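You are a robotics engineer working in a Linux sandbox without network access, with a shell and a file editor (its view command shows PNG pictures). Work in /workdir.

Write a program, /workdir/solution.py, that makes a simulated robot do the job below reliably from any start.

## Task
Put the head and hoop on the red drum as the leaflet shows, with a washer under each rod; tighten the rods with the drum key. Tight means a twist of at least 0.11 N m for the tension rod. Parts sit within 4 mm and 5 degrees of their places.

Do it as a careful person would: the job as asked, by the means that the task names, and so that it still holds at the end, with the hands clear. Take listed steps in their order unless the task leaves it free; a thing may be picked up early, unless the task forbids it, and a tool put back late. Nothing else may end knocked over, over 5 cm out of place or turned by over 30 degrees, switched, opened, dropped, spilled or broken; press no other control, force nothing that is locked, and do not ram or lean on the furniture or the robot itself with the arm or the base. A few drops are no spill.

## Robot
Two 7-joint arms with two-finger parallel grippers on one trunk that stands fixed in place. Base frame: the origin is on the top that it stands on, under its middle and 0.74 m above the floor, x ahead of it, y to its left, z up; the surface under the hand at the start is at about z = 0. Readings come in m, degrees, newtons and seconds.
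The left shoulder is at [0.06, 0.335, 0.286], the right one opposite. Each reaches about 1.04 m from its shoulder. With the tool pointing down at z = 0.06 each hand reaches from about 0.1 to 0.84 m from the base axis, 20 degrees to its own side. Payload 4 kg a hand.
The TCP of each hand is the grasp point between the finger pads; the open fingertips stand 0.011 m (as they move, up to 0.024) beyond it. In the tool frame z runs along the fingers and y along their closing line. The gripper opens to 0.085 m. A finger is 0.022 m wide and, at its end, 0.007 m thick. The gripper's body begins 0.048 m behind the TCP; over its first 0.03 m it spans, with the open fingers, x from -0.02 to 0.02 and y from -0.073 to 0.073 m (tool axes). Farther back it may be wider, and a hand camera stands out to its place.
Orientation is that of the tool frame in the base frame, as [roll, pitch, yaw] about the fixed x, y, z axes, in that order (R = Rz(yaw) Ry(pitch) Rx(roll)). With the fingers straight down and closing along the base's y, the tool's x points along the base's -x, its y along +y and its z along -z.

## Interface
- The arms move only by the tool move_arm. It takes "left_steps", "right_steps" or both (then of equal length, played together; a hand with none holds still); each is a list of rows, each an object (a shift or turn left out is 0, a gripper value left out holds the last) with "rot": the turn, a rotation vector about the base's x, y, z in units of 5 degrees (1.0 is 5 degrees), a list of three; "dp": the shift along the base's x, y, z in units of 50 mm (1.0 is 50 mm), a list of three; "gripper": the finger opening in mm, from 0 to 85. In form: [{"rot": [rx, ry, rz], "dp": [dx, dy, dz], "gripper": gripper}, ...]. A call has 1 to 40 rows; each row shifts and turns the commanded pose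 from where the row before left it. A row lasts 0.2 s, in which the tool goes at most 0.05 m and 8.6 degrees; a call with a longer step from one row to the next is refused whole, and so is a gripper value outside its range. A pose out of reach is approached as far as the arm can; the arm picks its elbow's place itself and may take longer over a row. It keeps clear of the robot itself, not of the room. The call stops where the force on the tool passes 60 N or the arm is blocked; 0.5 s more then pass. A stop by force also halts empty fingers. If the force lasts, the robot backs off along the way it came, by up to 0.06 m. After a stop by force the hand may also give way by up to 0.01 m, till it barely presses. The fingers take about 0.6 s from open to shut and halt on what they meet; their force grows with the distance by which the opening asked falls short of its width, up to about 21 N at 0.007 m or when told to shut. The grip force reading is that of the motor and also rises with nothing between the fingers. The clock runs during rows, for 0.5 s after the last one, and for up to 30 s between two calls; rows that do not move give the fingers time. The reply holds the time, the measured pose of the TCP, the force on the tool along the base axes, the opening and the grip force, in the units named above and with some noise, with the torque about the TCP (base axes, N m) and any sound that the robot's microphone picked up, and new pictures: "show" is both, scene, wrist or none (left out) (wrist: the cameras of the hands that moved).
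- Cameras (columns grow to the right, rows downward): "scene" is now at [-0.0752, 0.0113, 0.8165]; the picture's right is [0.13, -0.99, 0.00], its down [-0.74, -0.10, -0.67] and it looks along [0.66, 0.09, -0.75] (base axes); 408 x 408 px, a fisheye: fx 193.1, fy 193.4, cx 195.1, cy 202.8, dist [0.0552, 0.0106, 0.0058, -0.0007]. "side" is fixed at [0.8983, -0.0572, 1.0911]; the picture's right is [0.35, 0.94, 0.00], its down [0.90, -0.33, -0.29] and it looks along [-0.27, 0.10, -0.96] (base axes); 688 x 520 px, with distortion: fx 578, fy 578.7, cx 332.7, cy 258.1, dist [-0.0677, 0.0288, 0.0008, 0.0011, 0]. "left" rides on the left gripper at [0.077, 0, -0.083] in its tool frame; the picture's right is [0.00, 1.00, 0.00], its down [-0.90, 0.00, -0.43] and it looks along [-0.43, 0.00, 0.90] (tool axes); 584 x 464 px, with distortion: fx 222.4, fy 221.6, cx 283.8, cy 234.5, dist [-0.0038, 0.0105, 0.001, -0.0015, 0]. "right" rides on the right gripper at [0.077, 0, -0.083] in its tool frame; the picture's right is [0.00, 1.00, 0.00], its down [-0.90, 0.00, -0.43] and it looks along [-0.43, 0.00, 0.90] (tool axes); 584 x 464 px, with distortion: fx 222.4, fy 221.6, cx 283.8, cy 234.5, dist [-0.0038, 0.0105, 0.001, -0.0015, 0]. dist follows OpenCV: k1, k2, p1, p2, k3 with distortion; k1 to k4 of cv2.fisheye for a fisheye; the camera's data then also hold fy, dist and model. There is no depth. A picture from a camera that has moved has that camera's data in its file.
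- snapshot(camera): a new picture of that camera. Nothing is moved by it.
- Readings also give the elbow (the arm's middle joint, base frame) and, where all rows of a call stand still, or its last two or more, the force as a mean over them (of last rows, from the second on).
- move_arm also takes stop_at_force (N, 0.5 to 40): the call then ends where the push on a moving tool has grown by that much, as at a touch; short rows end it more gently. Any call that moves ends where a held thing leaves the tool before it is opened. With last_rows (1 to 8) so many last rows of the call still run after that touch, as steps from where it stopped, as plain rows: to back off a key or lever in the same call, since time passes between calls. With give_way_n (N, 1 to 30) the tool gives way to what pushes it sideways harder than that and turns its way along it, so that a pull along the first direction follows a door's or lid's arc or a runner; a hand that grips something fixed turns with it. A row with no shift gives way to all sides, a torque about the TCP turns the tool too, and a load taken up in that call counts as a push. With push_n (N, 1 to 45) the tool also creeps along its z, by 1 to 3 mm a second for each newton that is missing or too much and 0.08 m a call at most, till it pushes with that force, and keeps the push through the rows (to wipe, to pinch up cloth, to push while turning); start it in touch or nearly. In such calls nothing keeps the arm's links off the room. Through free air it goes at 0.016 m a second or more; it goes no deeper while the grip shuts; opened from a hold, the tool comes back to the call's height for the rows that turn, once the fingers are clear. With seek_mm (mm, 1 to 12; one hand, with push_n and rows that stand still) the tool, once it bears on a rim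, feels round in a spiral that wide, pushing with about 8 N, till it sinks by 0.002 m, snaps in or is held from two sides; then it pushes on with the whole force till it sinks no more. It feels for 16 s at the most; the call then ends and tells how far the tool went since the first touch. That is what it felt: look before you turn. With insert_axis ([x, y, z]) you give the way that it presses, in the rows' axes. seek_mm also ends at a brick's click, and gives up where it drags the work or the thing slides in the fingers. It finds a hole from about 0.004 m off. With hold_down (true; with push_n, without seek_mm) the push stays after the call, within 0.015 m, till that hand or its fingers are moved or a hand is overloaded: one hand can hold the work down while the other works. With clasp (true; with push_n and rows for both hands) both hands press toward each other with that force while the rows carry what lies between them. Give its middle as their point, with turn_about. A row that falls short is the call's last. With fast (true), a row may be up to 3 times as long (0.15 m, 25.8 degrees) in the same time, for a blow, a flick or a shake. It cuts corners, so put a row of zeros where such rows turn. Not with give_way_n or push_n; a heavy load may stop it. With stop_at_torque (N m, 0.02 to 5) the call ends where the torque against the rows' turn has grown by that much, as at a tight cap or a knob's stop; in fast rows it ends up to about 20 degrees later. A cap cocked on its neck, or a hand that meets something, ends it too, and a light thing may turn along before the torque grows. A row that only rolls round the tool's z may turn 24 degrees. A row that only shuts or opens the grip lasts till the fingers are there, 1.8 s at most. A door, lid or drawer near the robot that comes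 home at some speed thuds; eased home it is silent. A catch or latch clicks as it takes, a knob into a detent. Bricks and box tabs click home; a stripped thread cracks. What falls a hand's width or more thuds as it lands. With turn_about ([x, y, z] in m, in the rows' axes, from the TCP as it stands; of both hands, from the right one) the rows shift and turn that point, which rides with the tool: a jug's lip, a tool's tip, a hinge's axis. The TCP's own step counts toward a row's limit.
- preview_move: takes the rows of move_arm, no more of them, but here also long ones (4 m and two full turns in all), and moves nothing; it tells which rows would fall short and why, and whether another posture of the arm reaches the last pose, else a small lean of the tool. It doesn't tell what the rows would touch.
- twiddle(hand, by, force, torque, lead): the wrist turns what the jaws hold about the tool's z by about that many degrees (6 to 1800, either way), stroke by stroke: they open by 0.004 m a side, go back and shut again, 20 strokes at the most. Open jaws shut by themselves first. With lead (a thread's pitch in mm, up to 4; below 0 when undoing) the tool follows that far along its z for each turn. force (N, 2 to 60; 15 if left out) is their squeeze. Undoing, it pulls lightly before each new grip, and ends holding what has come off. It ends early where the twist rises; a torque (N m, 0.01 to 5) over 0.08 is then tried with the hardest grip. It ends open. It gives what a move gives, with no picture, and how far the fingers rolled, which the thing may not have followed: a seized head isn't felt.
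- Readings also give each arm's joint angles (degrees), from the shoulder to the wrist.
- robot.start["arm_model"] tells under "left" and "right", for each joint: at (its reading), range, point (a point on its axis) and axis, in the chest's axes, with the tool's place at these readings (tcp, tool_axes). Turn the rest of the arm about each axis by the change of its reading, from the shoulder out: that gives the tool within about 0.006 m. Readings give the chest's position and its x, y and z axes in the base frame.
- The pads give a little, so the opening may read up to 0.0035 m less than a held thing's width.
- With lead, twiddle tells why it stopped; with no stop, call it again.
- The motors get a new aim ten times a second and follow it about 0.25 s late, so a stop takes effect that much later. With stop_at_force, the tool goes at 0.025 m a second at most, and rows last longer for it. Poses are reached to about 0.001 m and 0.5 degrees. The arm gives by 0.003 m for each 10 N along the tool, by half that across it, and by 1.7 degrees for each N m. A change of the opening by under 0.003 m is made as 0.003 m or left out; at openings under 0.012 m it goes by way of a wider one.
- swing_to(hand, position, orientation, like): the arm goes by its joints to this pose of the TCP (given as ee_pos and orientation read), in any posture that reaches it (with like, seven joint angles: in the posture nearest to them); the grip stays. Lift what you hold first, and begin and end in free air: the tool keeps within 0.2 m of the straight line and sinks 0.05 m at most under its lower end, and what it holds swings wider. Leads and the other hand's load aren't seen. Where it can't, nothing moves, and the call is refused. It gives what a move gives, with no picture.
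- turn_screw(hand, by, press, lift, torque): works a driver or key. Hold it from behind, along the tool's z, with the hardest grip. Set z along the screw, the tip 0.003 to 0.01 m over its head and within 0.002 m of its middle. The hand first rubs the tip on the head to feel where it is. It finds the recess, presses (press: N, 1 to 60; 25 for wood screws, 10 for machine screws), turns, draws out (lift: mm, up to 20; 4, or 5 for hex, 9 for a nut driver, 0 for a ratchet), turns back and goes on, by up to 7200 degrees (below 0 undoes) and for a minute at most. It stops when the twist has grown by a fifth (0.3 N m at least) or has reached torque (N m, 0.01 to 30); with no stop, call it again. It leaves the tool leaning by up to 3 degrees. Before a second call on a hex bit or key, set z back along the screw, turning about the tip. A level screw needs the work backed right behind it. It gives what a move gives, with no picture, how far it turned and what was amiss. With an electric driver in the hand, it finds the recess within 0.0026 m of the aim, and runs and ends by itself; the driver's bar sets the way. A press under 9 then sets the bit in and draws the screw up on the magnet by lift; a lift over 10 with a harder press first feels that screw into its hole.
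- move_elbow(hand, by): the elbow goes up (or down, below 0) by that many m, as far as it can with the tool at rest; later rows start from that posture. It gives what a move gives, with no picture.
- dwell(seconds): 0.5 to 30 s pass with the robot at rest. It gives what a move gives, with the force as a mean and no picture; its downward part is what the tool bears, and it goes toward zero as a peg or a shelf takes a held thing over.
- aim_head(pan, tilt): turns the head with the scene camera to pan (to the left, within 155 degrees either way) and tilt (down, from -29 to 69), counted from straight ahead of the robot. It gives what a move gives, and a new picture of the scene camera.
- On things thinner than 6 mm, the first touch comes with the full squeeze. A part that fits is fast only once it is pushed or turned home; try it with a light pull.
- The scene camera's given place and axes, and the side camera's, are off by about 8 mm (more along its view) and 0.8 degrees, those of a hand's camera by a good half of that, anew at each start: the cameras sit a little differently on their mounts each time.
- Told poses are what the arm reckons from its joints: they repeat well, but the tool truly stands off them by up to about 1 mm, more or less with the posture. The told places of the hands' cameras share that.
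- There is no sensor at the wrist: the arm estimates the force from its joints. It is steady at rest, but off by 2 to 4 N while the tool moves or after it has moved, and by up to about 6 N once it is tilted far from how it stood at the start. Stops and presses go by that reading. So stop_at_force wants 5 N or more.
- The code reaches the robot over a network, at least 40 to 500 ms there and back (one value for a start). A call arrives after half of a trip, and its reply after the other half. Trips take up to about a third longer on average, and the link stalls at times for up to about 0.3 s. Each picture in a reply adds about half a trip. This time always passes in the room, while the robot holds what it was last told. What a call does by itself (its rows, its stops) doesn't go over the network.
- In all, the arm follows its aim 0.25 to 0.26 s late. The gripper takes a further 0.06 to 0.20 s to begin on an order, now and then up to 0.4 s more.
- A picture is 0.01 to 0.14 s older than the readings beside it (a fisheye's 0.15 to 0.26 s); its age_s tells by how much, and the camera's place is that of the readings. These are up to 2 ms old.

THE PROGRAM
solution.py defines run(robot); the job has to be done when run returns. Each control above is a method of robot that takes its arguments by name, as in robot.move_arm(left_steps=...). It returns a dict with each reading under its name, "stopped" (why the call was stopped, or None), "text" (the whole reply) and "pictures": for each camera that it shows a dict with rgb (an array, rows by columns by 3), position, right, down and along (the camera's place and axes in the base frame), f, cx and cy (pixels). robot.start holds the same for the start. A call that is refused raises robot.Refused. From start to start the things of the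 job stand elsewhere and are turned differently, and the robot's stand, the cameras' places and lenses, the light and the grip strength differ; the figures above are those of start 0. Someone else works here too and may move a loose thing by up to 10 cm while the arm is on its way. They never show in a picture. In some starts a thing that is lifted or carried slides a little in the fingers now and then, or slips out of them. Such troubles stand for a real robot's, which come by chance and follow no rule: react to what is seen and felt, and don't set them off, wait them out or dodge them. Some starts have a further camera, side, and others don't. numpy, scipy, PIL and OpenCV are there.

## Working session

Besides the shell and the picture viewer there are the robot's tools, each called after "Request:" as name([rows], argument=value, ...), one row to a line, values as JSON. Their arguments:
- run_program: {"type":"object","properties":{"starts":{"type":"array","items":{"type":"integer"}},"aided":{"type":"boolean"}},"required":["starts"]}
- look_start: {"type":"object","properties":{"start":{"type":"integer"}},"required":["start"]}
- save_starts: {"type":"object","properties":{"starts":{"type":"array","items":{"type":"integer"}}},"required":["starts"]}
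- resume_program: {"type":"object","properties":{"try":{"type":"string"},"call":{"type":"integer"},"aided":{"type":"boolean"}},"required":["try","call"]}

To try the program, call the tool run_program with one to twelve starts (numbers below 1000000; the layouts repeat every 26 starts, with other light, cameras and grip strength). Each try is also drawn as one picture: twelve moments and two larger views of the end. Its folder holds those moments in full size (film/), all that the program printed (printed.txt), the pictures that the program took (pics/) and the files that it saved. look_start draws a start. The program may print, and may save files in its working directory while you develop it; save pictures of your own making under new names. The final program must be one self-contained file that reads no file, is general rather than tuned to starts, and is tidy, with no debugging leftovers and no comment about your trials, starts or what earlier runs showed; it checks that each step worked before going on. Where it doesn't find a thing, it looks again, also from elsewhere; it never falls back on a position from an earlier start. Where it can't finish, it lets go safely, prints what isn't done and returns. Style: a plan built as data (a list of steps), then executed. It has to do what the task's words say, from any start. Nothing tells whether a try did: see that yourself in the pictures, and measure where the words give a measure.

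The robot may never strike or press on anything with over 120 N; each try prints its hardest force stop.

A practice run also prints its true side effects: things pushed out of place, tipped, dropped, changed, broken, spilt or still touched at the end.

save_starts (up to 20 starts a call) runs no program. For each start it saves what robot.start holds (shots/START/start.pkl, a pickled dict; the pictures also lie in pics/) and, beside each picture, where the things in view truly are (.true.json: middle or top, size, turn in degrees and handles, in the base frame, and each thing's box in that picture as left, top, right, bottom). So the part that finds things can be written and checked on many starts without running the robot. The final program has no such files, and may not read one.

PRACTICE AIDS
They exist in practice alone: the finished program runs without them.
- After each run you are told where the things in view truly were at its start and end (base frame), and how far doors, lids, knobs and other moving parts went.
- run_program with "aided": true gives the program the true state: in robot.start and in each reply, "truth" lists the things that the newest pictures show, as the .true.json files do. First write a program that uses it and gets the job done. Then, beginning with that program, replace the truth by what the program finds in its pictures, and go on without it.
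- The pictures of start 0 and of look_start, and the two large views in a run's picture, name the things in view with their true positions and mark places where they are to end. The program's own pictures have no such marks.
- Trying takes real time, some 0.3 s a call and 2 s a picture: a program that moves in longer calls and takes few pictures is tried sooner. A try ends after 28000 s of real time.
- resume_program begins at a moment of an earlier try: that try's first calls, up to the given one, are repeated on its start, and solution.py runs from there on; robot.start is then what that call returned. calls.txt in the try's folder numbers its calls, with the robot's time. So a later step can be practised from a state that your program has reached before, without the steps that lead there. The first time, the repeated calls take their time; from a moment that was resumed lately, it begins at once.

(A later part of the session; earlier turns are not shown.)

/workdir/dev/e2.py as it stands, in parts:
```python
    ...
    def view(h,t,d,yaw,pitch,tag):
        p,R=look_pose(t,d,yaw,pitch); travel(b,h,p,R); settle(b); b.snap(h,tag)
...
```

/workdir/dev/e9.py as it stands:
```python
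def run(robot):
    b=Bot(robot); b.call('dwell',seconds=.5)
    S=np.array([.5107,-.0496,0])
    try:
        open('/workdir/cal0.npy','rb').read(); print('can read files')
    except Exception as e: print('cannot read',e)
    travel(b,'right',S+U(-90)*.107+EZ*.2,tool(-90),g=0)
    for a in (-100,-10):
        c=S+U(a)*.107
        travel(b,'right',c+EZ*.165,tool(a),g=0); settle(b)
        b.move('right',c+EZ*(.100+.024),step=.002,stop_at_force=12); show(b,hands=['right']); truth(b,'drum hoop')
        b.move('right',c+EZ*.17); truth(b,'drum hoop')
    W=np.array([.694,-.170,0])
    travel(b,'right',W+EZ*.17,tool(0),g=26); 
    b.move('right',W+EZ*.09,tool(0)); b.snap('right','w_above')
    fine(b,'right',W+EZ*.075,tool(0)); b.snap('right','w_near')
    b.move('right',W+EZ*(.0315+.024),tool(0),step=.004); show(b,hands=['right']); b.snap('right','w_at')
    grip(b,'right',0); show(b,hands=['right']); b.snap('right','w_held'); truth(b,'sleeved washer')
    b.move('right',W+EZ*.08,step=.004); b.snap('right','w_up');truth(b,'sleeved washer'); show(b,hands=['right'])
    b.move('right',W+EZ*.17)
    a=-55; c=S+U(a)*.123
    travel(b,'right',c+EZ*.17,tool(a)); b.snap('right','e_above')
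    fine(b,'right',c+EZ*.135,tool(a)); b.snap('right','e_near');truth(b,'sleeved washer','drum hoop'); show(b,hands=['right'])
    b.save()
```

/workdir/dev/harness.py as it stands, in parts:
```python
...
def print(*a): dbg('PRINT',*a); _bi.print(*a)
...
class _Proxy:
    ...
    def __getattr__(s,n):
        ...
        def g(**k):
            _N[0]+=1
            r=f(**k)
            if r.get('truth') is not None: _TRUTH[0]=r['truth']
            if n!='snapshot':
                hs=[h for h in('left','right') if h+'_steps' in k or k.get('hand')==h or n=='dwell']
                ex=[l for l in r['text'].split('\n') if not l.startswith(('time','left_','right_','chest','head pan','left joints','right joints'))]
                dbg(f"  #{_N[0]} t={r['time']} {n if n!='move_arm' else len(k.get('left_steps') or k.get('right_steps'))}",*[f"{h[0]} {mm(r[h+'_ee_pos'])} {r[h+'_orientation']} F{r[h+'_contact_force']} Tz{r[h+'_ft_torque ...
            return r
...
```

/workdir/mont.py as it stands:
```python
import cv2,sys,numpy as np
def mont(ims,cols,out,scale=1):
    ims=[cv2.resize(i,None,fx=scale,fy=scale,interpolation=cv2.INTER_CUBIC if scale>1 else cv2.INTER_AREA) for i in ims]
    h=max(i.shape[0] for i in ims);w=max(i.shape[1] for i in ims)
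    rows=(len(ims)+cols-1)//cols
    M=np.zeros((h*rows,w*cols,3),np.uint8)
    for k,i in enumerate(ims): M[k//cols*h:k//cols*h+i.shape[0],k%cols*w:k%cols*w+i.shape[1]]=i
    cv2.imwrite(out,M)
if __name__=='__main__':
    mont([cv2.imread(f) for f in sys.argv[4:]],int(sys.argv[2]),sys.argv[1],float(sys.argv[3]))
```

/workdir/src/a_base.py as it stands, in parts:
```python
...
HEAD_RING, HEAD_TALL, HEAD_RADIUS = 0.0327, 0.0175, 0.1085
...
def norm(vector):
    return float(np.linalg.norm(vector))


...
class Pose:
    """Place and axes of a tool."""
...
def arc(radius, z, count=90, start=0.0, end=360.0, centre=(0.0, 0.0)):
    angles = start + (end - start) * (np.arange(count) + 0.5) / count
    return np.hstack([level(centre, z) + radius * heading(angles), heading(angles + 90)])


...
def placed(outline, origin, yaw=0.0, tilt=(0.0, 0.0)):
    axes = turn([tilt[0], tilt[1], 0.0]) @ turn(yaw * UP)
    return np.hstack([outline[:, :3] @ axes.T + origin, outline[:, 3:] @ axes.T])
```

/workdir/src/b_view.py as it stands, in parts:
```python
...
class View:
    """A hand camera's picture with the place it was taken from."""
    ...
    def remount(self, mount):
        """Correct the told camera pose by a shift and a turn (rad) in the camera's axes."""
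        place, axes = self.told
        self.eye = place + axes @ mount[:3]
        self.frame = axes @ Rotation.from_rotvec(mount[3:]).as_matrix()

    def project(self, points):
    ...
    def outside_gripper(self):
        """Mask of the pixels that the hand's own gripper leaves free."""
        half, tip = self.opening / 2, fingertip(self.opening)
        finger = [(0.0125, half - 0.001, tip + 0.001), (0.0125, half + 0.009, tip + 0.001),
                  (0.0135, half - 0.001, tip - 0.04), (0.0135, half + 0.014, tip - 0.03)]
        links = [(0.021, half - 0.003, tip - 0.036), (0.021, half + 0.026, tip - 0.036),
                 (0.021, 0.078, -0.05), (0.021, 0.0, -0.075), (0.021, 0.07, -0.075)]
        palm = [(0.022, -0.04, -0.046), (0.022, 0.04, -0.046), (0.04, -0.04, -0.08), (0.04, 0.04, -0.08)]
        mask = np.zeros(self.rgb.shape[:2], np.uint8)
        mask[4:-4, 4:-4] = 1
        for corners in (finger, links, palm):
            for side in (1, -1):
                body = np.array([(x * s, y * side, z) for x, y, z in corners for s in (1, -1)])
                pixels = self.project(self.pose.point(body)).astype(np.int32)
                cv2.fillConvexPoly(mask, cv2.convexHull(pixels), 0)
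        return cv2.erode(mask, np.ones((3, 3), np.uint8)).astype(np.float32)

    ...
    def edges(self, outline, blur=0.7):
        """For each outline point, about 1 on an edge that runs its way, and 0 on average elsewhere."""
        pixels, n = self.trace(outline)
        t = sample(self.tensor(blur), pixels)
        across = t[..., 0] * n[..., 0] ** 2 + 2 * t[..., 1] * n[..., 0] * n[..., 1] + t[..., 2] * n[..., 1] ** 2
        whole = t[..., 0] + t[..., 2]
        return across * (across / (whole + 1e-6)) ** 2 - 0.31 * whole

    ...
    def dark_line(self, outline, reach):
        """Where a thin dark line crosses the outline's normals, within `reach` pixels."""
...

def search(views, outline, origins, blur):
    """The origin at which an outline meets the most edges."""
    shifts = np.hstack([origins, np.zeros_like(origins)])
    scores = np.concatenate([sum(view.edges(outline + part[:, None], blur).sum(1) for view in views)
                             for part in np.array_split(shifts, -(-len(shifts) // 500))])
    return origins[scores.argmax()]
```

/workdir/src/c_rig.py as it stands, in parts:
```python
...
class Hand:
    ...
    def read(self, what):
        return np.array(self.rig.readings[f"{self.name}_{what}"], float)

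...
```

Request:
run_program(starts=[1,2,3,4,5,6], aided=true)

```text
start 1: the program ran to its end; ended at 56 s after 36 calls; force stops 0; side effects: none; picture: runs/019_start1/film.png
truly, at the start (base frame, m): drum shell middle [0.506, 0.005, 0.05], turned 104.0 degrees; drum head middle [0.56, -0.295, 0.069], turned 90.0 degrees; drum hoop middle [0.568, 0.319, 0.015], turned 94.0 degrees; sleeved washer middle [0.694, -0.17, 0.033], turned 90.0 degrees; sleeved washer middle [0.694, -0.132, 0.033], turned 90.0 degrees; sleeved washer middle [0.694, -0.094, 0.033], turned 90.0 degrees; sleeved washer middle [0.694, -0.056, 0.033], turned 90.0 degrees; tension rod middle [0.694, -0.018, 0.03], turned 90.0 degrees; tension rod middle [0.694, 0.02, 0.03], turned 90.0 degrees; tension rod middle [0.694, 0.058, 0.03], turned 90.0 degrees; tension rod middle [0.694, 0.096, 0.03], turned 90.0 degrees; leaflet middle [0.209, 0.021, 0.133], turned 84.0 degrees; drum key middle [0.694, 0.145, 0.05], turned -180.0 degrees
truly, at the end (base frame, m): drum shell middle [0.506, 0.005, 0.05], turned 104.0 degrees; drum head middle [0.56, -0.295, 0.069], turned 90.0 degrees; drum hoop middle [0.568, 0.319, 0.015], turned 94.0 degrees; sleeved washer middle [0.694, -0.17, 0.033], turned 90.0 degrees; sleeved washer middle [0.694, -0.132, 0.033], turned 90.0 degrees; sleeved washer middle [0.694, -0.094, 0.033], turned 90.0 degrees; sleeved washer middle [0.694, -0.056, 0.033], turned 90.0 degrees; tension rod middle [0.694, -0.018, 0.03], turned 90.0 degrees; tension rod middle [0.694, 0.02, 0.03], turned 90.0 degrees; tension rod middle [0.694, 0.058, 0.03], turned 90.0 degrees; tension rod middle [0.694, 0.096, 0.03], turned 90.0 degrees; drum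 key middle [0.694, 0.145, 0.05], turned -180.0 degrees; microphone barrel middle [0.34, -0.63, 0.052], turned -90.0 degrees; yellow patch lead middle [0.415, 0.532, 0.004]; yellow patch plug middle [0.276, 0.508, 0.008], turned -90.0 degrees; leaflet middle [0.209, 0.021, 0.133], turned 84.0 degrees

start 2: the program ran to its end; ended at 69 s after 36 calls; force stops 0; side effects: none; picture: runs/019_start2/film.png
truly, at the start (base frame, m): drum shell middle [0.515, -0.062, 0.05], turned -4.0 degrees; drum head middle [0.56, -0.295, 0.069], turned 90.0 degrees; drum hoop middle [0.538, 0.319, 0.015], turned 178.0 degrees; sleeved washer middle [0.694, -0.17, 0.033], turned 90.0 degrees; sleeved washer middle [0.694, -0.132, 0.033], turned 90.0 degrees; sleeved washer middle [0.694, -0.094, 0.033], turned 90.0 degrees; sleeved washer middle [0.694, -0.056, 0.033], turned 90.0 degrees; tension rod middle [0.694, -0.018, 0.03], turned 90.0 degrees; tension rod middle [0.694, 0.02, 0.03], turned 90.0 degrees; tension rod middle [0.694, 0.058, 0.03], turned 90.0 degrees; tension rod middle [0.694, 0.096, 0.03], turned 90.0 degrees; leaflet middle [0.277, 0.101, 0.133], turned 88.0 degrees; drum key middle [0.694, 0.145, 0.05], turned -180.0 degrees
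truly, at the end (base frame, m): drum shell middle [0.515, -0.062, 0.05], turned -4.0 degrees; drum head middle [0.56, -0.295, 0.069], turned 90.0 degrees; drum hoop middle [0.538, 0.319, 0.015], turned 178.0 degrees; sleeved washer middle [0.694, -0.17, 0.033], turned 90.0 degrees; sleeved washer middle [0.694, -0.132, 0.033], turned 90.0 degrees; sleeved washer middle [0.694, -0.094, 0.033], turned 90.0 degrees; sleeved washer middle [0.694, -0.056, 0.033], turned 90.0 degrees; tension rod middle [0.694, -0.018, 0.03], turned 90.0 degrees; tension rod middle [0.694, 0.02, 0.03], turned 90.0 degrees; tension rod middle [0.694, 0.058, 0.03], turned 90.0 degrees; tension rod middle [0.694, 0.096, 0.03], turned 90.0 degrees; drum key middle [0.694, 0.145, 0.05], turned -180.0 degrees; leaflet middle [0.277, 0.101, 0.133], turned 88.0 degrees; microphone barrel middle [0.34, -0.63, 0.052], turned -90.0 degrees; yellow patch lead middle [0.415, 0.532, 0.004]; yellow patch plug middle [0.276, 0.508, 0.008], turned -90.0 degrees

start 3: the program ran to its end; ended at 58 s after 36 calls; force stops 0; side effects: none; picture: runs/019_start3/film.png
truly, at the start (base frame, m): drum shell middle [0.504, -0.006, 0.05], turned -119.0 degrees; drum head middle [0.56, -0.295, 0.069], turned 90.0 degrees; drum hoop middle [0.506, 0.3, 0.015], turned 21.0 degrees; sleeved washer middle [0.694, -0.17, 0.033], turned 90.0 degrees; sleeved washer middle [0.694, -0.132, 0.033], turned 90.0 degrees; sleeved washer middle [0.694, -0.094, 0.033], turned 90.0 degrees; sleeved washer middle [0.694, -0.056, 0.033], turned 90.0 degrees; tension rod middle [0.694, -0.018, 0.03], turned 90.0 degrees; tension rod middle [0.694, 0.02, 0.03], turned 90.0 degrees; tension rod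 middle [0.694, 0.058, 0.03], turned 90.0 degrees; tension rod middle [0.694, 0.096, 0.03], turned 90.0 degrees; leaflet middle [0.199, -0.042, 0.133], turned 97.0 degrees; drum key middle [0.694, 0.145, 0.05], turned -180.0 degrees; yellow patch lead middle [0.415, 0.532, 0.004]; yellow patch plug middle [0.276, 0.508, 0.008], turned -90.0 degrees; yellow patch plug middle [0.276, 0.556, 0.008], turned -90.0 degrees
truly, at the end (base frame, m): drum shell middle [0.504, -0.006, 0.05], turned -119.0 degrees; drum head middle [0.56, -0.295, 0.069], turned 90.0 degrees; drum hoop middle [0.506, 0.3, 0.015], turned 21.0 degrees; sleeved washer middle [0.694, -0.17, 0.033], turned 90.0 degrees; sleeved washer middle [0.694, -0.132, 0.033], turned 90.0 degrees; sleeved washer middle [0.694, -0.094, 0.033], turned 90.0 degrees; sleeved washer middle [0.694, -0.056, 0.033], turned 90.0 degrees; tension rod middle [0.694, -0.018, 0.03], turned 90.0 degrees; tension rod middle [0.694, 0.02, 0.03], turned 90.0 degrees; tension rod middle [0.694, 0.058, 0.03], turned 90.0 degrees; tension rod middle [0.694, 0.096, 0.03], turned 90.0 degrees; drum key middle [0.694, 0.145, 0.05], turned -180.0 degrees; microphone barrel middle [0.34, -0.63, 0.052], turned -90.0 degrees; yellow patch lead middle [0.415, 0.532, 0.004]; yellow patch plug middle [0.276, 0.508, 0.008], turned -90.0 degrees; leaflet middle [0.199, -0.042, 0.133], turned 97.0 degrees

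start 4: the program ran to its end; ended at 60 s after 36 calls; force stops 0; side effects: none; picture: runs/019_start4/film.png
truly, at the start (base frame, m): drum shell middle [0.458, -0.027, 0.05], turned -130.0 degrees; drum head middle [0.51, -0.295, 0.069], turned 90.0 degrees; drum hoop middle [0.539, 0.334, 0.015], turned -98.0 degrees; sleeved washer middle [0.644, -0.17, 0.033], turned 90.0 degrees; sleeved washer middle [0.644, -0.132, 0.033], turned 90.0 degrees; sleeved washer middle [0.644, -0.094, 0.033], turned 90.0 degrees; sleeved washer middle [0.644, -0.056, 0.033], turned 90.0 degrees; tension rod middle [0.644, -0.018, 0.03], turned 90.0 degrees; tension rod middle [0.644, 0.02, 0.03], turned 90.0 degrees; tension rod middle [0.644, 0.058, 0.03], turned 90.0 degrees; tension rod middle [0.644, 0.096, 0.03], turned 90.0 degrees; drum key middle [0.644, 0.145, 0.05], turned -180.0 degrees; leaflet middle [0.188, 0.048, 0.133], turned 85.0 degrees
truly, at the end (base frame, m): drum shell middle [0.458, -0.027, 0.05], turned -130.0 degrees; drum head middle [0.51, -0.295, 0.069], turned 90.0 degrees; drum hoop middle [0.539, 0.334, 0.015], turned -98.0 degrees; sleeved washer middle [0.644, -0.17, 0.033], turned 90.0 degrees; sleeved washer middle [0.644, -0.132, 0.033], turned 90.0 degrees; sleeved washer middle [0.644, -0.094, 0.033], turned 90.0 degrees; sleeved washer middle [0.644, -0.056, 0.033], turned 90.0 degrees; tension rod middle [0.644, -0.018, 0.03], turned 90.0 degrees; tension rod middle [0.644, 0.02, 0.03], turned 90.0 degrees; tension rod middle [0.644, 0.058, 0.03], turned 90.0 degrees; tension rod middle [0.644, 0.096, 0.03], turned 90.0 degrees; drum key middle [0.644, 0.145, 0.05], turned -180.0 degrees; yellow patch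 lead middle [0.365, 0.532, 0.004]; microphone barrel middle [0.29, -0.63, 0.052], turned -90.0 degrees; leaflet middle [0.188, 0.048, 0.133], turned 85.0 degrees; yellow patch plug middle [0.226, 0.508, 0.008], turned -90.0 degrees

start 5: the program ran to its end; ended at 60 s after 36 calls; force stops 0; side effects: none; picture: runs/019_start5/film.png
truly, at the start (base frame, m): drum shell middle [0.534, -0.065, 0.05], turned -87.0 degrees; drum head middle [0.56, -0.295, 0.069], turned 90.0 degrees; drum hoop middle [0.487, 0.29, 0.015], turned 176.0 degrees; sleeved washer middle [0.694, -0.17, 0.033], turned 90.0 degrees; sleeved washer middle [0.694, -0.132, 0.033], turned 90.0 degrees; sleeved washer middle [0.694, -0.094, 0.033], turned 90.0 degrees; sleeved washer middle [0.694, -0.056, 0.033], turned 90.0 degrees; tension rod middle [0.694, -0.018, 0.03], turned 90.0 degrees; tension rod middle [0.694, 0.02, 0.03], turned 90.0 degrees; tension rod middle [0.694, 0.058, 0.03], turned 90.0 degrees; tension rod middle [0.694, 0.096, 0.03], turned 90.0 degrees; leaflet middle [0.26, -0.121, 0.133], turned 99.0 degrees; drum key middle [0.694, 0.145, 0.05], turned -180.0 degrees
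truly, at the end (base frame, m): drum shell middle [0.534, -0.065, 0.05], turned -87.0 degrees; drum head middle [0.56, -0.295, 0.069], turned 90.0 degrees; drum hoop middle [0.487, 0.29, 0.015], turned 176.0 degrees; sleeved washer middle [0.694, -0.17, 0.033], turned 90.0 degrees; sleeved washer middle [0.694, -0.132, 0.033], turned 90.0 degrees; sleeved washer middle [0.694, -0.094, 0.033], turned 90.0 degrees; sleeved washer middle [0.694, -0.056, 0.033], turned 90.0 degrees; tension rod middle [0.694, -0.018, 0.03], turned 90.0 degrees; tension rod middle [0.694, 0.02, 0.03], turned 90.0 degrees; tension rod middle [0.694, 0.058, 0.03], turned 90.0 degrees; tension rod middle [0.694, 0.096, 0.03], turned 90.0 degrees; drum key middle [0.694, 0.145, 0.05], turned -180.0 degrees; microphone barrel middle [0.34, -0.63, 0.052], turned -90.0 degrees; yellow patch lead middle [0.415, 0.532, 0.004]; yellow patch plug middle [0.276, 0.508, 0.008], turned -90.0 degrees; leaflet middle [0.26, -0.121, 0.133], turned 99.0 degrees

start 6: the program ran to its end; ended at 73 s after 36 calls; force stops 0; side effects: none; picture: runs/019_start6/film.png
truly, at the start (base frame, m): drum shell middle [0.485, 0.038, 0.05], turned -109.0 degrees; drum head middle [0.56, -0.295, 0.069], turned 90.0 degrees; drum hoop middle [0.547, 0.34, 0.015], turned -26.0 degrees; sleeved washer middle [0.694, -0.17, 0.033], turned 90.0 degrees; sleeved washer middle [0.694, -0.132, 0.033], turned 90.0 degrees; sleeved washer middle [0.694, -0.094, 0.033], turned 90.0 degrees; sleeved washer middle [0.694, -0.056, 0.033], turned 90.0 degrees; tension rod middle [0.694, -0.018, 0.03], turned 90.0 degrees; tension rod middle [0.694, 0.02, 0.03], turned 90.0 degrees; tension rod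 middle [0.694, 0.058, 0.03], turned 90.0 degrees; tension rod middle [0.694, 0.096, 0.03], turned 90.0 degrees; leaflet middle [0.241, -0.033, 0.133], turned 88.0 degrees; drum key middle [0.694, 0.145, 0.05], turned -180.0 degrees; yellow patch plug middle [0.276, 0.508, 0.008], turned -90.0 degrees; yellow patch lead middle [0.415, 0.532, 0.004]
truly, at the end (base frame, m): drum shell middle [0.485, 0.038, 0.05], turned -109.0 degrees; drum head middle [0.56, -0.295, 0.069], turned 90.0 degrees; drum hoop middle [0.547, 0.34, 0.015], turned -26.0 degrees; sleeved washer middle [0.694, -0.17, 0.033], turned 90.0 degrees; sleeved washer middle [0.694, -0.132, 0.033], turned 90.0 degrees; sleeved washer middle [0.694, -0.094, 0.033], turned 90.0 degrees; sleeved washer middle [0.694, -0.056, 0.033], turned 90.0 degrees; tension rod middle [0.694, -0.018, 0.03], turned 90.0 degrees; tension rod middle [0.694, 0.02, 0.03], turned 90.0 degrees; tension rod middle [0.694, 0.058, 0.03], turned 90.0 degrees; tension rod middle [0.694, 0.096, 0.03], turned 90.0 degrees; drum key middle [0.694, 0.145, 0.05], turned -180.0 degrees; microphone barrel middle [0.34, -0.63, 0.052], turned -90.0 degrees; yellow patch lead middle [0.415, 0.532, 0.004]; yellow patch plug middle [0.276, 0.508, 0.008], turned -90.0 degrees; yellow patch plug middle [0.276, 0.556, 0.008], turned -90.0 degrees
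```

```bash
cd /workdir; cat > dv.py <<'E'
# offline helpers
import glob,pickle,time,numpy as np,cv2
from mont import mont
for f in sorted(glob.glob('/workdir/src/[a-y]_*.py')): exec(compile(open(f).read(),f,'exec'))
def rundir(run): return sorted(glob.glob(f'/workdir/runs/{run}*'))[0]
def load(run,name='log.pkl'): return pickle.load(open(rundir(run)+'/'+name,'rb'))
def mkview(l,mount=None):
    h=l['cam']; mount=l['mount'] if mount is None else mount[h] if isinstance(mount,dict) else mount
    if 'state' in l:
        s=l['state']; return View(l['pic'],Pose(np.array(s[h+'_ee_pos']),Rotation.from_euler('xyz',s[h+'_orientation'],degrees=True).as_matrix()),s[h+'_grip_width'],mount)
    return View(l['pic'],Pose(l['at'],l['axes']),l['opening'],mount)
_x=np.load('/workdir/cal0.npy'); M0={'right':_x[:6],'left':_x[6:12]}
def draw(v,outlines=(),S=2,box=None,mask=False,gamma=.8,text=None):
    im=(255*(v.rgb[...,::-1]/255)**gamma).astype(np.uint8)
    if mask: im[v.open_sight<.5]=im[v.open_sight<.5]//2+np.array([0,60,0],np.uint8)
    x0,y0,x1,y1=box or (0,0,im.shape[1],im.shape[0])
    im=cv2.copyMakeBorder(im,200,200,200,200,cv2.BORDER_CONSTANT)[y0+200:y1+200,x0+200:x1+200]
    im=cv2.resize(im,None,fx=S,fy=S,interpolation=cv2.INTER_CUBIC if S>=1 else cv2.INTER_AREA)
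    for k,o in enumerate(outlines):
        for u in v.project(o[:,:3]): cv2.circle(im,tuple(np.round(((u-[x0,y0]+.5)*S-.5)*16).astype(int).tolist()),16 if S>2.5 else 10,[(0,255,0),(0,0,255),(0,255,255),(255,255,0)][k%4],-1,cv2.LINE_AA,4)
    if text: cv2.putText(im,str(text),(3,14),0,.45,(0,255,255),1)
    return im
def around(v,p,r): u=np.clip(v.project(np.array(p,float)),0,[583,463]).astype(int); return (int(u[0]-r),int(u[1]-r),int(u[0]+r),int(u[1]+r))
mm=lambda x:np.round(np.array(x)*1000,2).tolist()
def tru(l,name): return [t for t in l['truth'] if t['name']==name]
E
python3 - <<'E'
from dv import *
L=load('019_start2'); V=[mkview(l) for l in L]
mont([draw(v,[],.75,mask=i in(0,4),text=(i,L[i]['tag'])) for i,v in enumerate(V) if i!=2],4,'v/a.png')
E
grep -v view runs/019_start2/out.txt | cut -c1-200
```

```text
  #1 t=5.3 23 l [449.3, 418.7, 280.3] [179.8, 0.1, 0.0] F[0.9, -2.8, -0.2] Tz-0.21 w85.1 q7=13.0 
  #2 t=10.5 21 r [428.3, -232.5, 331.1] [179.9, -25.7, 20.0] F[0.7, 2.3, -0.9] Tz-0.15 w85.1 q7=15.0 
  #4 t=13.9 10 r [560.6, -295.9, 207.2] [-180.0, -0.3, 90.0] F[-0.9, -1.5, 1.1] Tz0.08 w85.1 q7=76.8 
  #6 t=17.9 13 r [560.3, -295.6, 207.6] [180.0, 0.1, -10.0] F[0.9, -0.3, 0.1] Tz-0.06 w85.1 q7=-11.8 
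  #8 t=21.9 13 r [560.0, -296.0, 207.4] [179.8, 0.1, -109.9] F[0.3, -1.0, 0.7] Tz-0.04 w85.1 q7=-100.1 
  #10 t=23.7 2 r [560.3, -296.0, 132.3] [179.8, 0.1, -110.0] F[1.5, -1.5, 0.4] Tz0.03 w85.1 q7=-97.6 
  #12 t=27.8 13 r [560.8, -296.0, 132.4] [-179.9, 0.0, -10.0] F[1.1, -0.8, 2.7] Tz0.02 w85.1 q7=-13.6 
  #14 t=31.9 13 r [560.4, -295.8, 133.2] [180.0, 0.2, 90.1] F[-0.1, -1.8, -1.1] Tz0.07 w85.1 q7=70.2 
  #16 t=33.8 2 r [560.6, -366.0, 167.7] [179.9, -0.1, 90.0] F[1.2, -0.8, 0.1] Tz-0.11 w85.1 q7=79.5 
  #18 t=35.8 3 r [560.3, -245.1, 167.7] [-180.0, 0.3, 89.9] F[0.0, -0.7, -0.1] Tz-0.06 w85.1 q7=65.6 
  #20 t=39.4 11 r [413.8, -233.9, 352.0] [179.6, -25.6, 79.9] F[1.7, -2.2, 0.4] Tz0.02 w85.1 q7=89.8 
  #22 t=43.4 9 r [408.8, 86.2, 351.4] [179.9, -25.5, 70.1] F[-0.1, -1.7, -1.9] Tz-0.02 w85.1 q7=16.3 
  #24 t=47.5 9 r [527.1, -27.9, 251.5] [-179.8, -25.6, 10.0] F[0.6, -1.8, 1.8] Tz0.09 w85.1 q7=-47.4 
  #26 t=49.6 3 r [452.4, -74.1, 222.1] [-179.8, -25.7, 9.8] F[-1.3, 0.4, 0.3] Tz-0.17 w85.1 q7=-55.2 
  #28 t=53.8 13 r [504.2, -0.3, 221.4] [180.0, -25.3, -80.0] F[-0.6, 0.0, -0.6] Tz0.07 w85.1 q7=-124.5 
  #30 t=57.6 11 r [450.1, -421.4, 280.7] [179.9, -0.1, 0.1] F[1.2, 0.7, 0.8] Tz-0.18 w85.1 q7=-8.8 
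  #31 t=60.2 5 l [428.0, 261.0, 333.1] [-179.9, -25.3, -20.1] F[3.2, -0.4, -0.2] Tz-0.21 w85.1 q7=21.6 
  #33 t=63.6 5 l [468.5, 342.7, 163.6] [-179.8, -25.6, -20.2] F[2.0, -1.2, 0.3] Tz-0.17 w85.1 q7=62.3 
  #35 t=68.5 13 l [513.0, 248.7, 163.0] [180.0, -25.6, 69.9] F[3.4, -2.6, 0.2] Tz0.06 w85.1 q7=-66.5 
```

View /workdir/v/a.png

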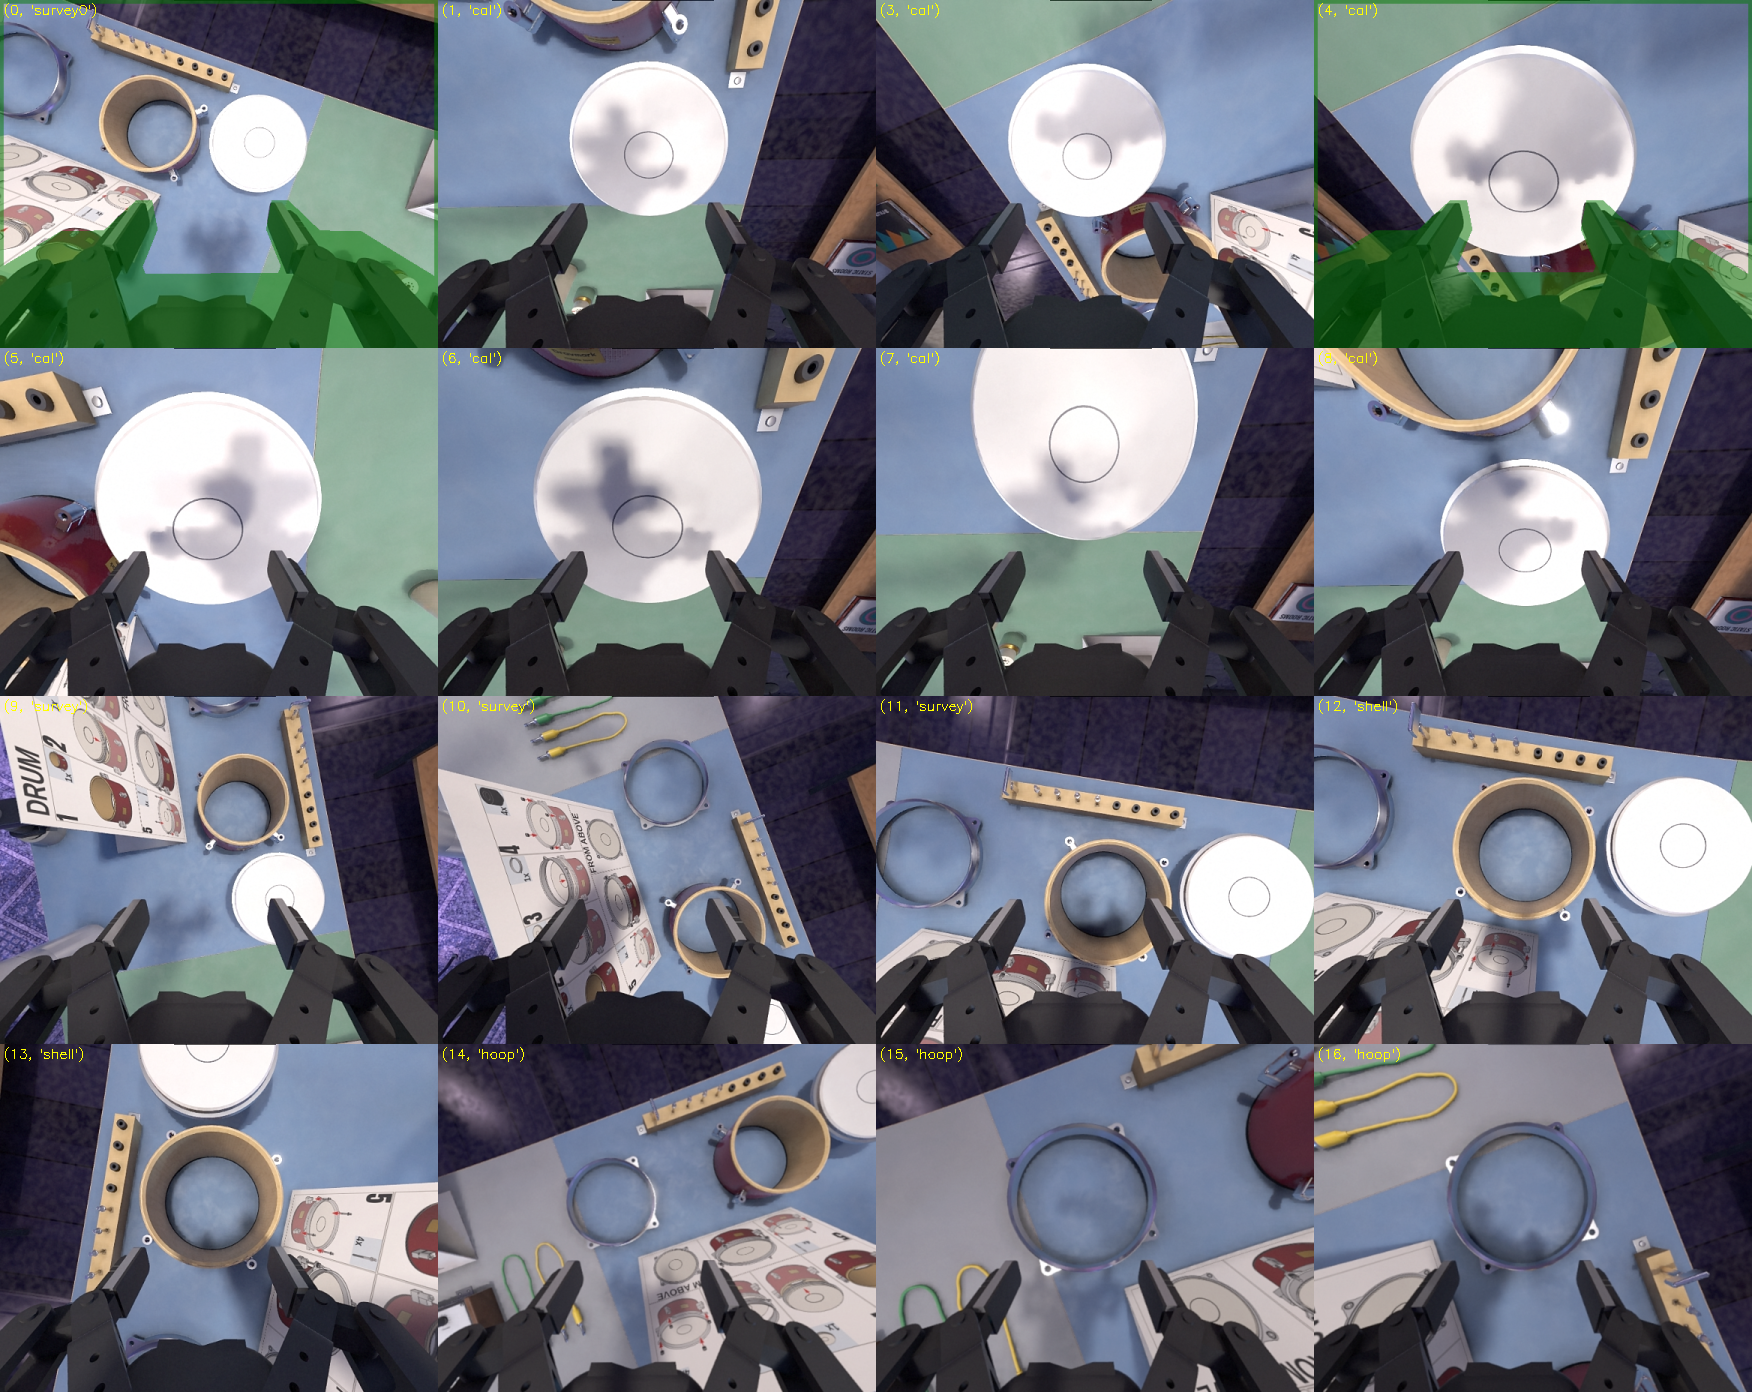

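```bash
cd /workdir; python3 - <<'E'
s=open('/workdir/src/b_view.py').read()
a=s.index("        links = [(0.021"); b=s.index("        mask = np.zeros")
s=s[:a]+'''        links = [(0.02, half, tip - 0.04), (0.015, half + 0.022, tip - 0.036), (0.012, half / 2 + 0.044, -0.03),
                 (0.012, half / 2 + 0.044, -0.065), (0.02, 0.011, -0.056), (0.02, 0.03, -0.07)]
        palm = [(0.019, 0.0, -0.05), (0.019, 0.03, -0.05), (0.035, 0.0, -0.078), (0.035, 0.03, -0.078)]
'''+s[b:]
a=s.index("def search(")
s=s[:a]+'''def search(views, outline, origins, blur, count=1):
    """The origins, well apart and best first, at which an outline meets the most edges."""
    shifts = np.hstack([origins, np.zeros_like(origins)])
    scores = np.concatenate([sum(view.edges(outline + part[:, None], blur).sum(1) for view in views)
                             for part in np.array_split(shifts, -(-len(shifts) // 500))])
    best = []
    for _ in range(count):
        best.append(origins[scores.argmax()])
        scores[np.linalg.norm(origins - best[-1], axis=1) < 0.012] = -np.inf
    return best


def unhidden(outline, view, centre, discs):
    """The outline without the points that level discs (radius, z) around `centre` hide from a view."""
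    points, keep = outline[:, :3], np.ones(len(outline), bool)
    for radius, z in discs:
        crossing = points + (view.eye - points) * ((z - points[:, 2]) / (view.eye[2] - points[:, 2]))[:, None]
        keep &= (points[:, 2] > z - 0.0005) | (np.linalg.norm(crossing[:, :2] - centre[:2], axis=1) > radius)
    return outline[keep]
'''
open('/workdir/src/b_view.py','w').write(s)
E
cat > t2.py <<'E'
from dv import *
RING=arc(HEAD_RING,0,120)
def ring_points(view,guess):
    centre=np.array(guess,float)
    for reach in (14,5,2.5):
        px,n,good=view.dark_line(placed(RING,centre),reach)
        if good.sum()<30: return None
        f=lambda c:((view.project(RING[:,:3]+c)-px)*n).sum(1)[good]
        centre=least_squares(f,centre,loss='cauchy',f_scale=reach/10,x_scale=1e-3).x
    good[good]=abs(f(centre))<.5
    return centre,px[good],n[good],RING[good,:3]
def cal(V,guess,z,free=False):
    F=[ring_points(v,guess) for v in V]
    def res(x):
        out=[]
        for v,(c,px,n,P) in zip(V,F):
            v.remount(x[:6]); out.append(((v.project(P+[x[6],x[7],x[8]])-px)*n).sum(1))
        return np.concatenate(out+[x[:3]/.02,x[3:6]/.04,[(x[8]-z)/(1 if free else 1e-5)]])
    r=least_squares(res,np.r_[np.zeros(6),guess],x_scale=1e-3,loss='soft_l1',f_scale=.3)
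    return r.x,np.sqrt(np.mean(r.fun**2)),[len(f[1]) for f in F]
if __name__=='__main__':
  M={}
  for s in range(1,7):
    L=load(f'019_start{s}'); V=[mkview(l) for l in L if l['tag']=='cal']
    H=np.array(tru(L[0],'drum head')[0]['centre']); H[2]=.0775
    t=time.time(); x,e,n=cal(V,H+[.006,-.005,0],.0775); M[s]=x[:6]
    print(s,mm(x[:6]),mm(x[6:]-H),round(e,3),n,round(time.time()-t,1))
    print('    ',[mm(ring_points(v,x[6:])[0]-x[6:]) for v in V])
  pickle.dump(M,open('M019.pkl','wb'))
E
python3 t2.py
```

```text
1 [2.01, -2.38, 6.44, 0.74, -3.91, -5.93] [-0.01, 0.36, -0.0] 0.207 [120, 120, 120, 120, 120, 120, 120, 120] 0.2
     [[0.05, 0.15, 0.19], [0.19, -0.0, 0.25], [0.0, -0.14, 0.55], [-0.21, -0.09, 0.44], [0.31, -0.07, 0.37], [-0.19, 0.15, 0.36], [0.02, -0.26, 0.05], [0.04, 0.62, 0.32]]
2 [4.85, 2.24, -0.03, -6.88, -8.65, 5.19] [0.48, 0.08, 0.0] 0.127 [120, 120, 120, 120, 120, 120, 120, 120] 0.2
     [[0.02, 0.01, 0.07], [-0.07, 0.01, -0.19], [0.1, -0.1, -0.21], [-0.09, 0.03, -0.11], [-0.11, 0.19, -0.2], [-0.01, 0.05, 0.15], [0.03, -0.0, -0.09], [0.13, 0.06, 0.25]]
3 [-2.08, 1.15, -8.15, 5.0, -1.7, 0.81] [0.07, -0.03, -0.0] 0.287 [120, 120, 120, 120, 120, 120, 120, 120] 0.2
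     [[0.32, -0.13, 0.43], [-0.16, -0.12, -0.16], [0.2, -0.1, -0.04], [-0.1, 0.01, 0.21], [0.15, -0.02, 0.15], [0.0, 0.08, 0.37], [-0.06, 0.02, -0.28], [-0.49, 1.15, 0.3]]
4 [2.1, 0.91, -0.58, 0.97, 4.98, -0.55] [-0.07, 0.13, -0.0] 0.139 [120, 120, 120, 120, 120, 120, 120, 120] 0.2
     [[-0.05, -0.11, -0.11], [0.13, -0.03, -0.11], [-0.03, 0.02, -0.09], [-0.05, -0.11, 0.09], [-0.1, 0.15, 0.07], [0.15, 0.09, -0.13], [-0.0, -0.06, 0.21], [-0.02, -0.22, -0.13]]
5 [4.08, 3.24, 7.37, -12.58, -1.47, -7.73] [0.3, -0.02, 0.0] 0.173 [120, 120, 120, 120, 120, 120, 120, 120] 0.2
     [[-0.09, -0.16, 0.25], [0.17, 0.03, -0.05], [-0.12, -0.12, -0.01], [-0.1, 0.05, -0.15], [0.02, 0.31, 0.03], [0.06, 0.03, 0.14], [0.02, -0.02, -0.1], [0.09, 0.19, 0.32]]Traceback (most recent call last):
  File "/workdir/t2.py", line 26, in <module>
    t=time.time(); x,e,n=cal(V,H+[.006,-.005,0],.0775); M[s]=x[:6]
                         ~~~^^^^^^^^^^^^^^^^^^^^^^^^^^
  File "/workdir/t2.py", line 19, in cal
    r=least_squares(res,np.r_[np.zeros(6),guess],x_scale=1e-3,loss='soft_l1',f_scale=.3)
    return func(*args, **kwargs)
    vector_fun = VectorFunction(
        fun_wrapped,
    ...<6 lines>...
        workers=workers
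    )
    self._update_fun()
    ~~~~~~~~~~~~~~~~^^
    self.f = self.fun_wrapped(xp_copy(self.x))
             ~~~~~~~~~~~~~~~~^^^^^^^^^^^^^^^^^
    return np.atleast_1d(self.fun(x))
                         ~~~~~~~~^^^
    return self.f(x, *self.args, **self.kwargs)
           ~~~~~~^^^^^^^^^^^^^^^^^^^^^^^^^^^^^^
  File "/workdir/t2.py", line 16, in res
    for v,(c,px,n,P) in zip(V,F):
          ^^^^^^^^^^
TypeError: cannot unpack non-iterable NoneType object
```

```bash
cd /workdir; cat > t3.py <<'E'
from t2 import *
L=load(f'019_start6'); V=[mkview(l) for l in L if l['tag']=='cal']
H=np.array(tru(L[0],'drum head')[0]['centre']); H[2]=.0775
print([(l['pic']['age_s']) for l in L])
print([ring_points(v,H+[.006,-.005,0]) is None for v in V])
print([ring_points(v,H) is None for v in V])
mont([draw(v,[placed(RING,H)],.75,mask=True) for v in V],4,'v/a.png')
for s in range(1,6): print([(l['pic']['age_s']) for l in load(f'019_start{s}')][1:9])
E
python3 t3.py
```

```text
[0.109, 0.128, 0.119, 0.127, 0.105, 0.133, 0.104, 0.112, 0.11, 0.113, 0.114, 0.122, 0.128, 0.133, 0.119, 0.114, 0.136]
[False, False, False, False, False, False, True, False]
[False, False, False, False, False, False, False, False]
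[0.028, 0.032, 0.045, 0.052, 0.055, 0.025, 0.056, 0.054]
[0.051, 0.029, 0.024, 0.025, 0.041, 0.046, 0.044, 0.043]
[0.106, 0.095, 0.096, 0.107, 0.109, 0.121, 0.101, 0.109]
[0.051, 0.023, 0.049, 0.03, 0.05, 0.022, 0.036, 0.04]
[0.042, 0.037, 0.055, 0.036, 0.054, 0.039, 0.04, 0.031]
```

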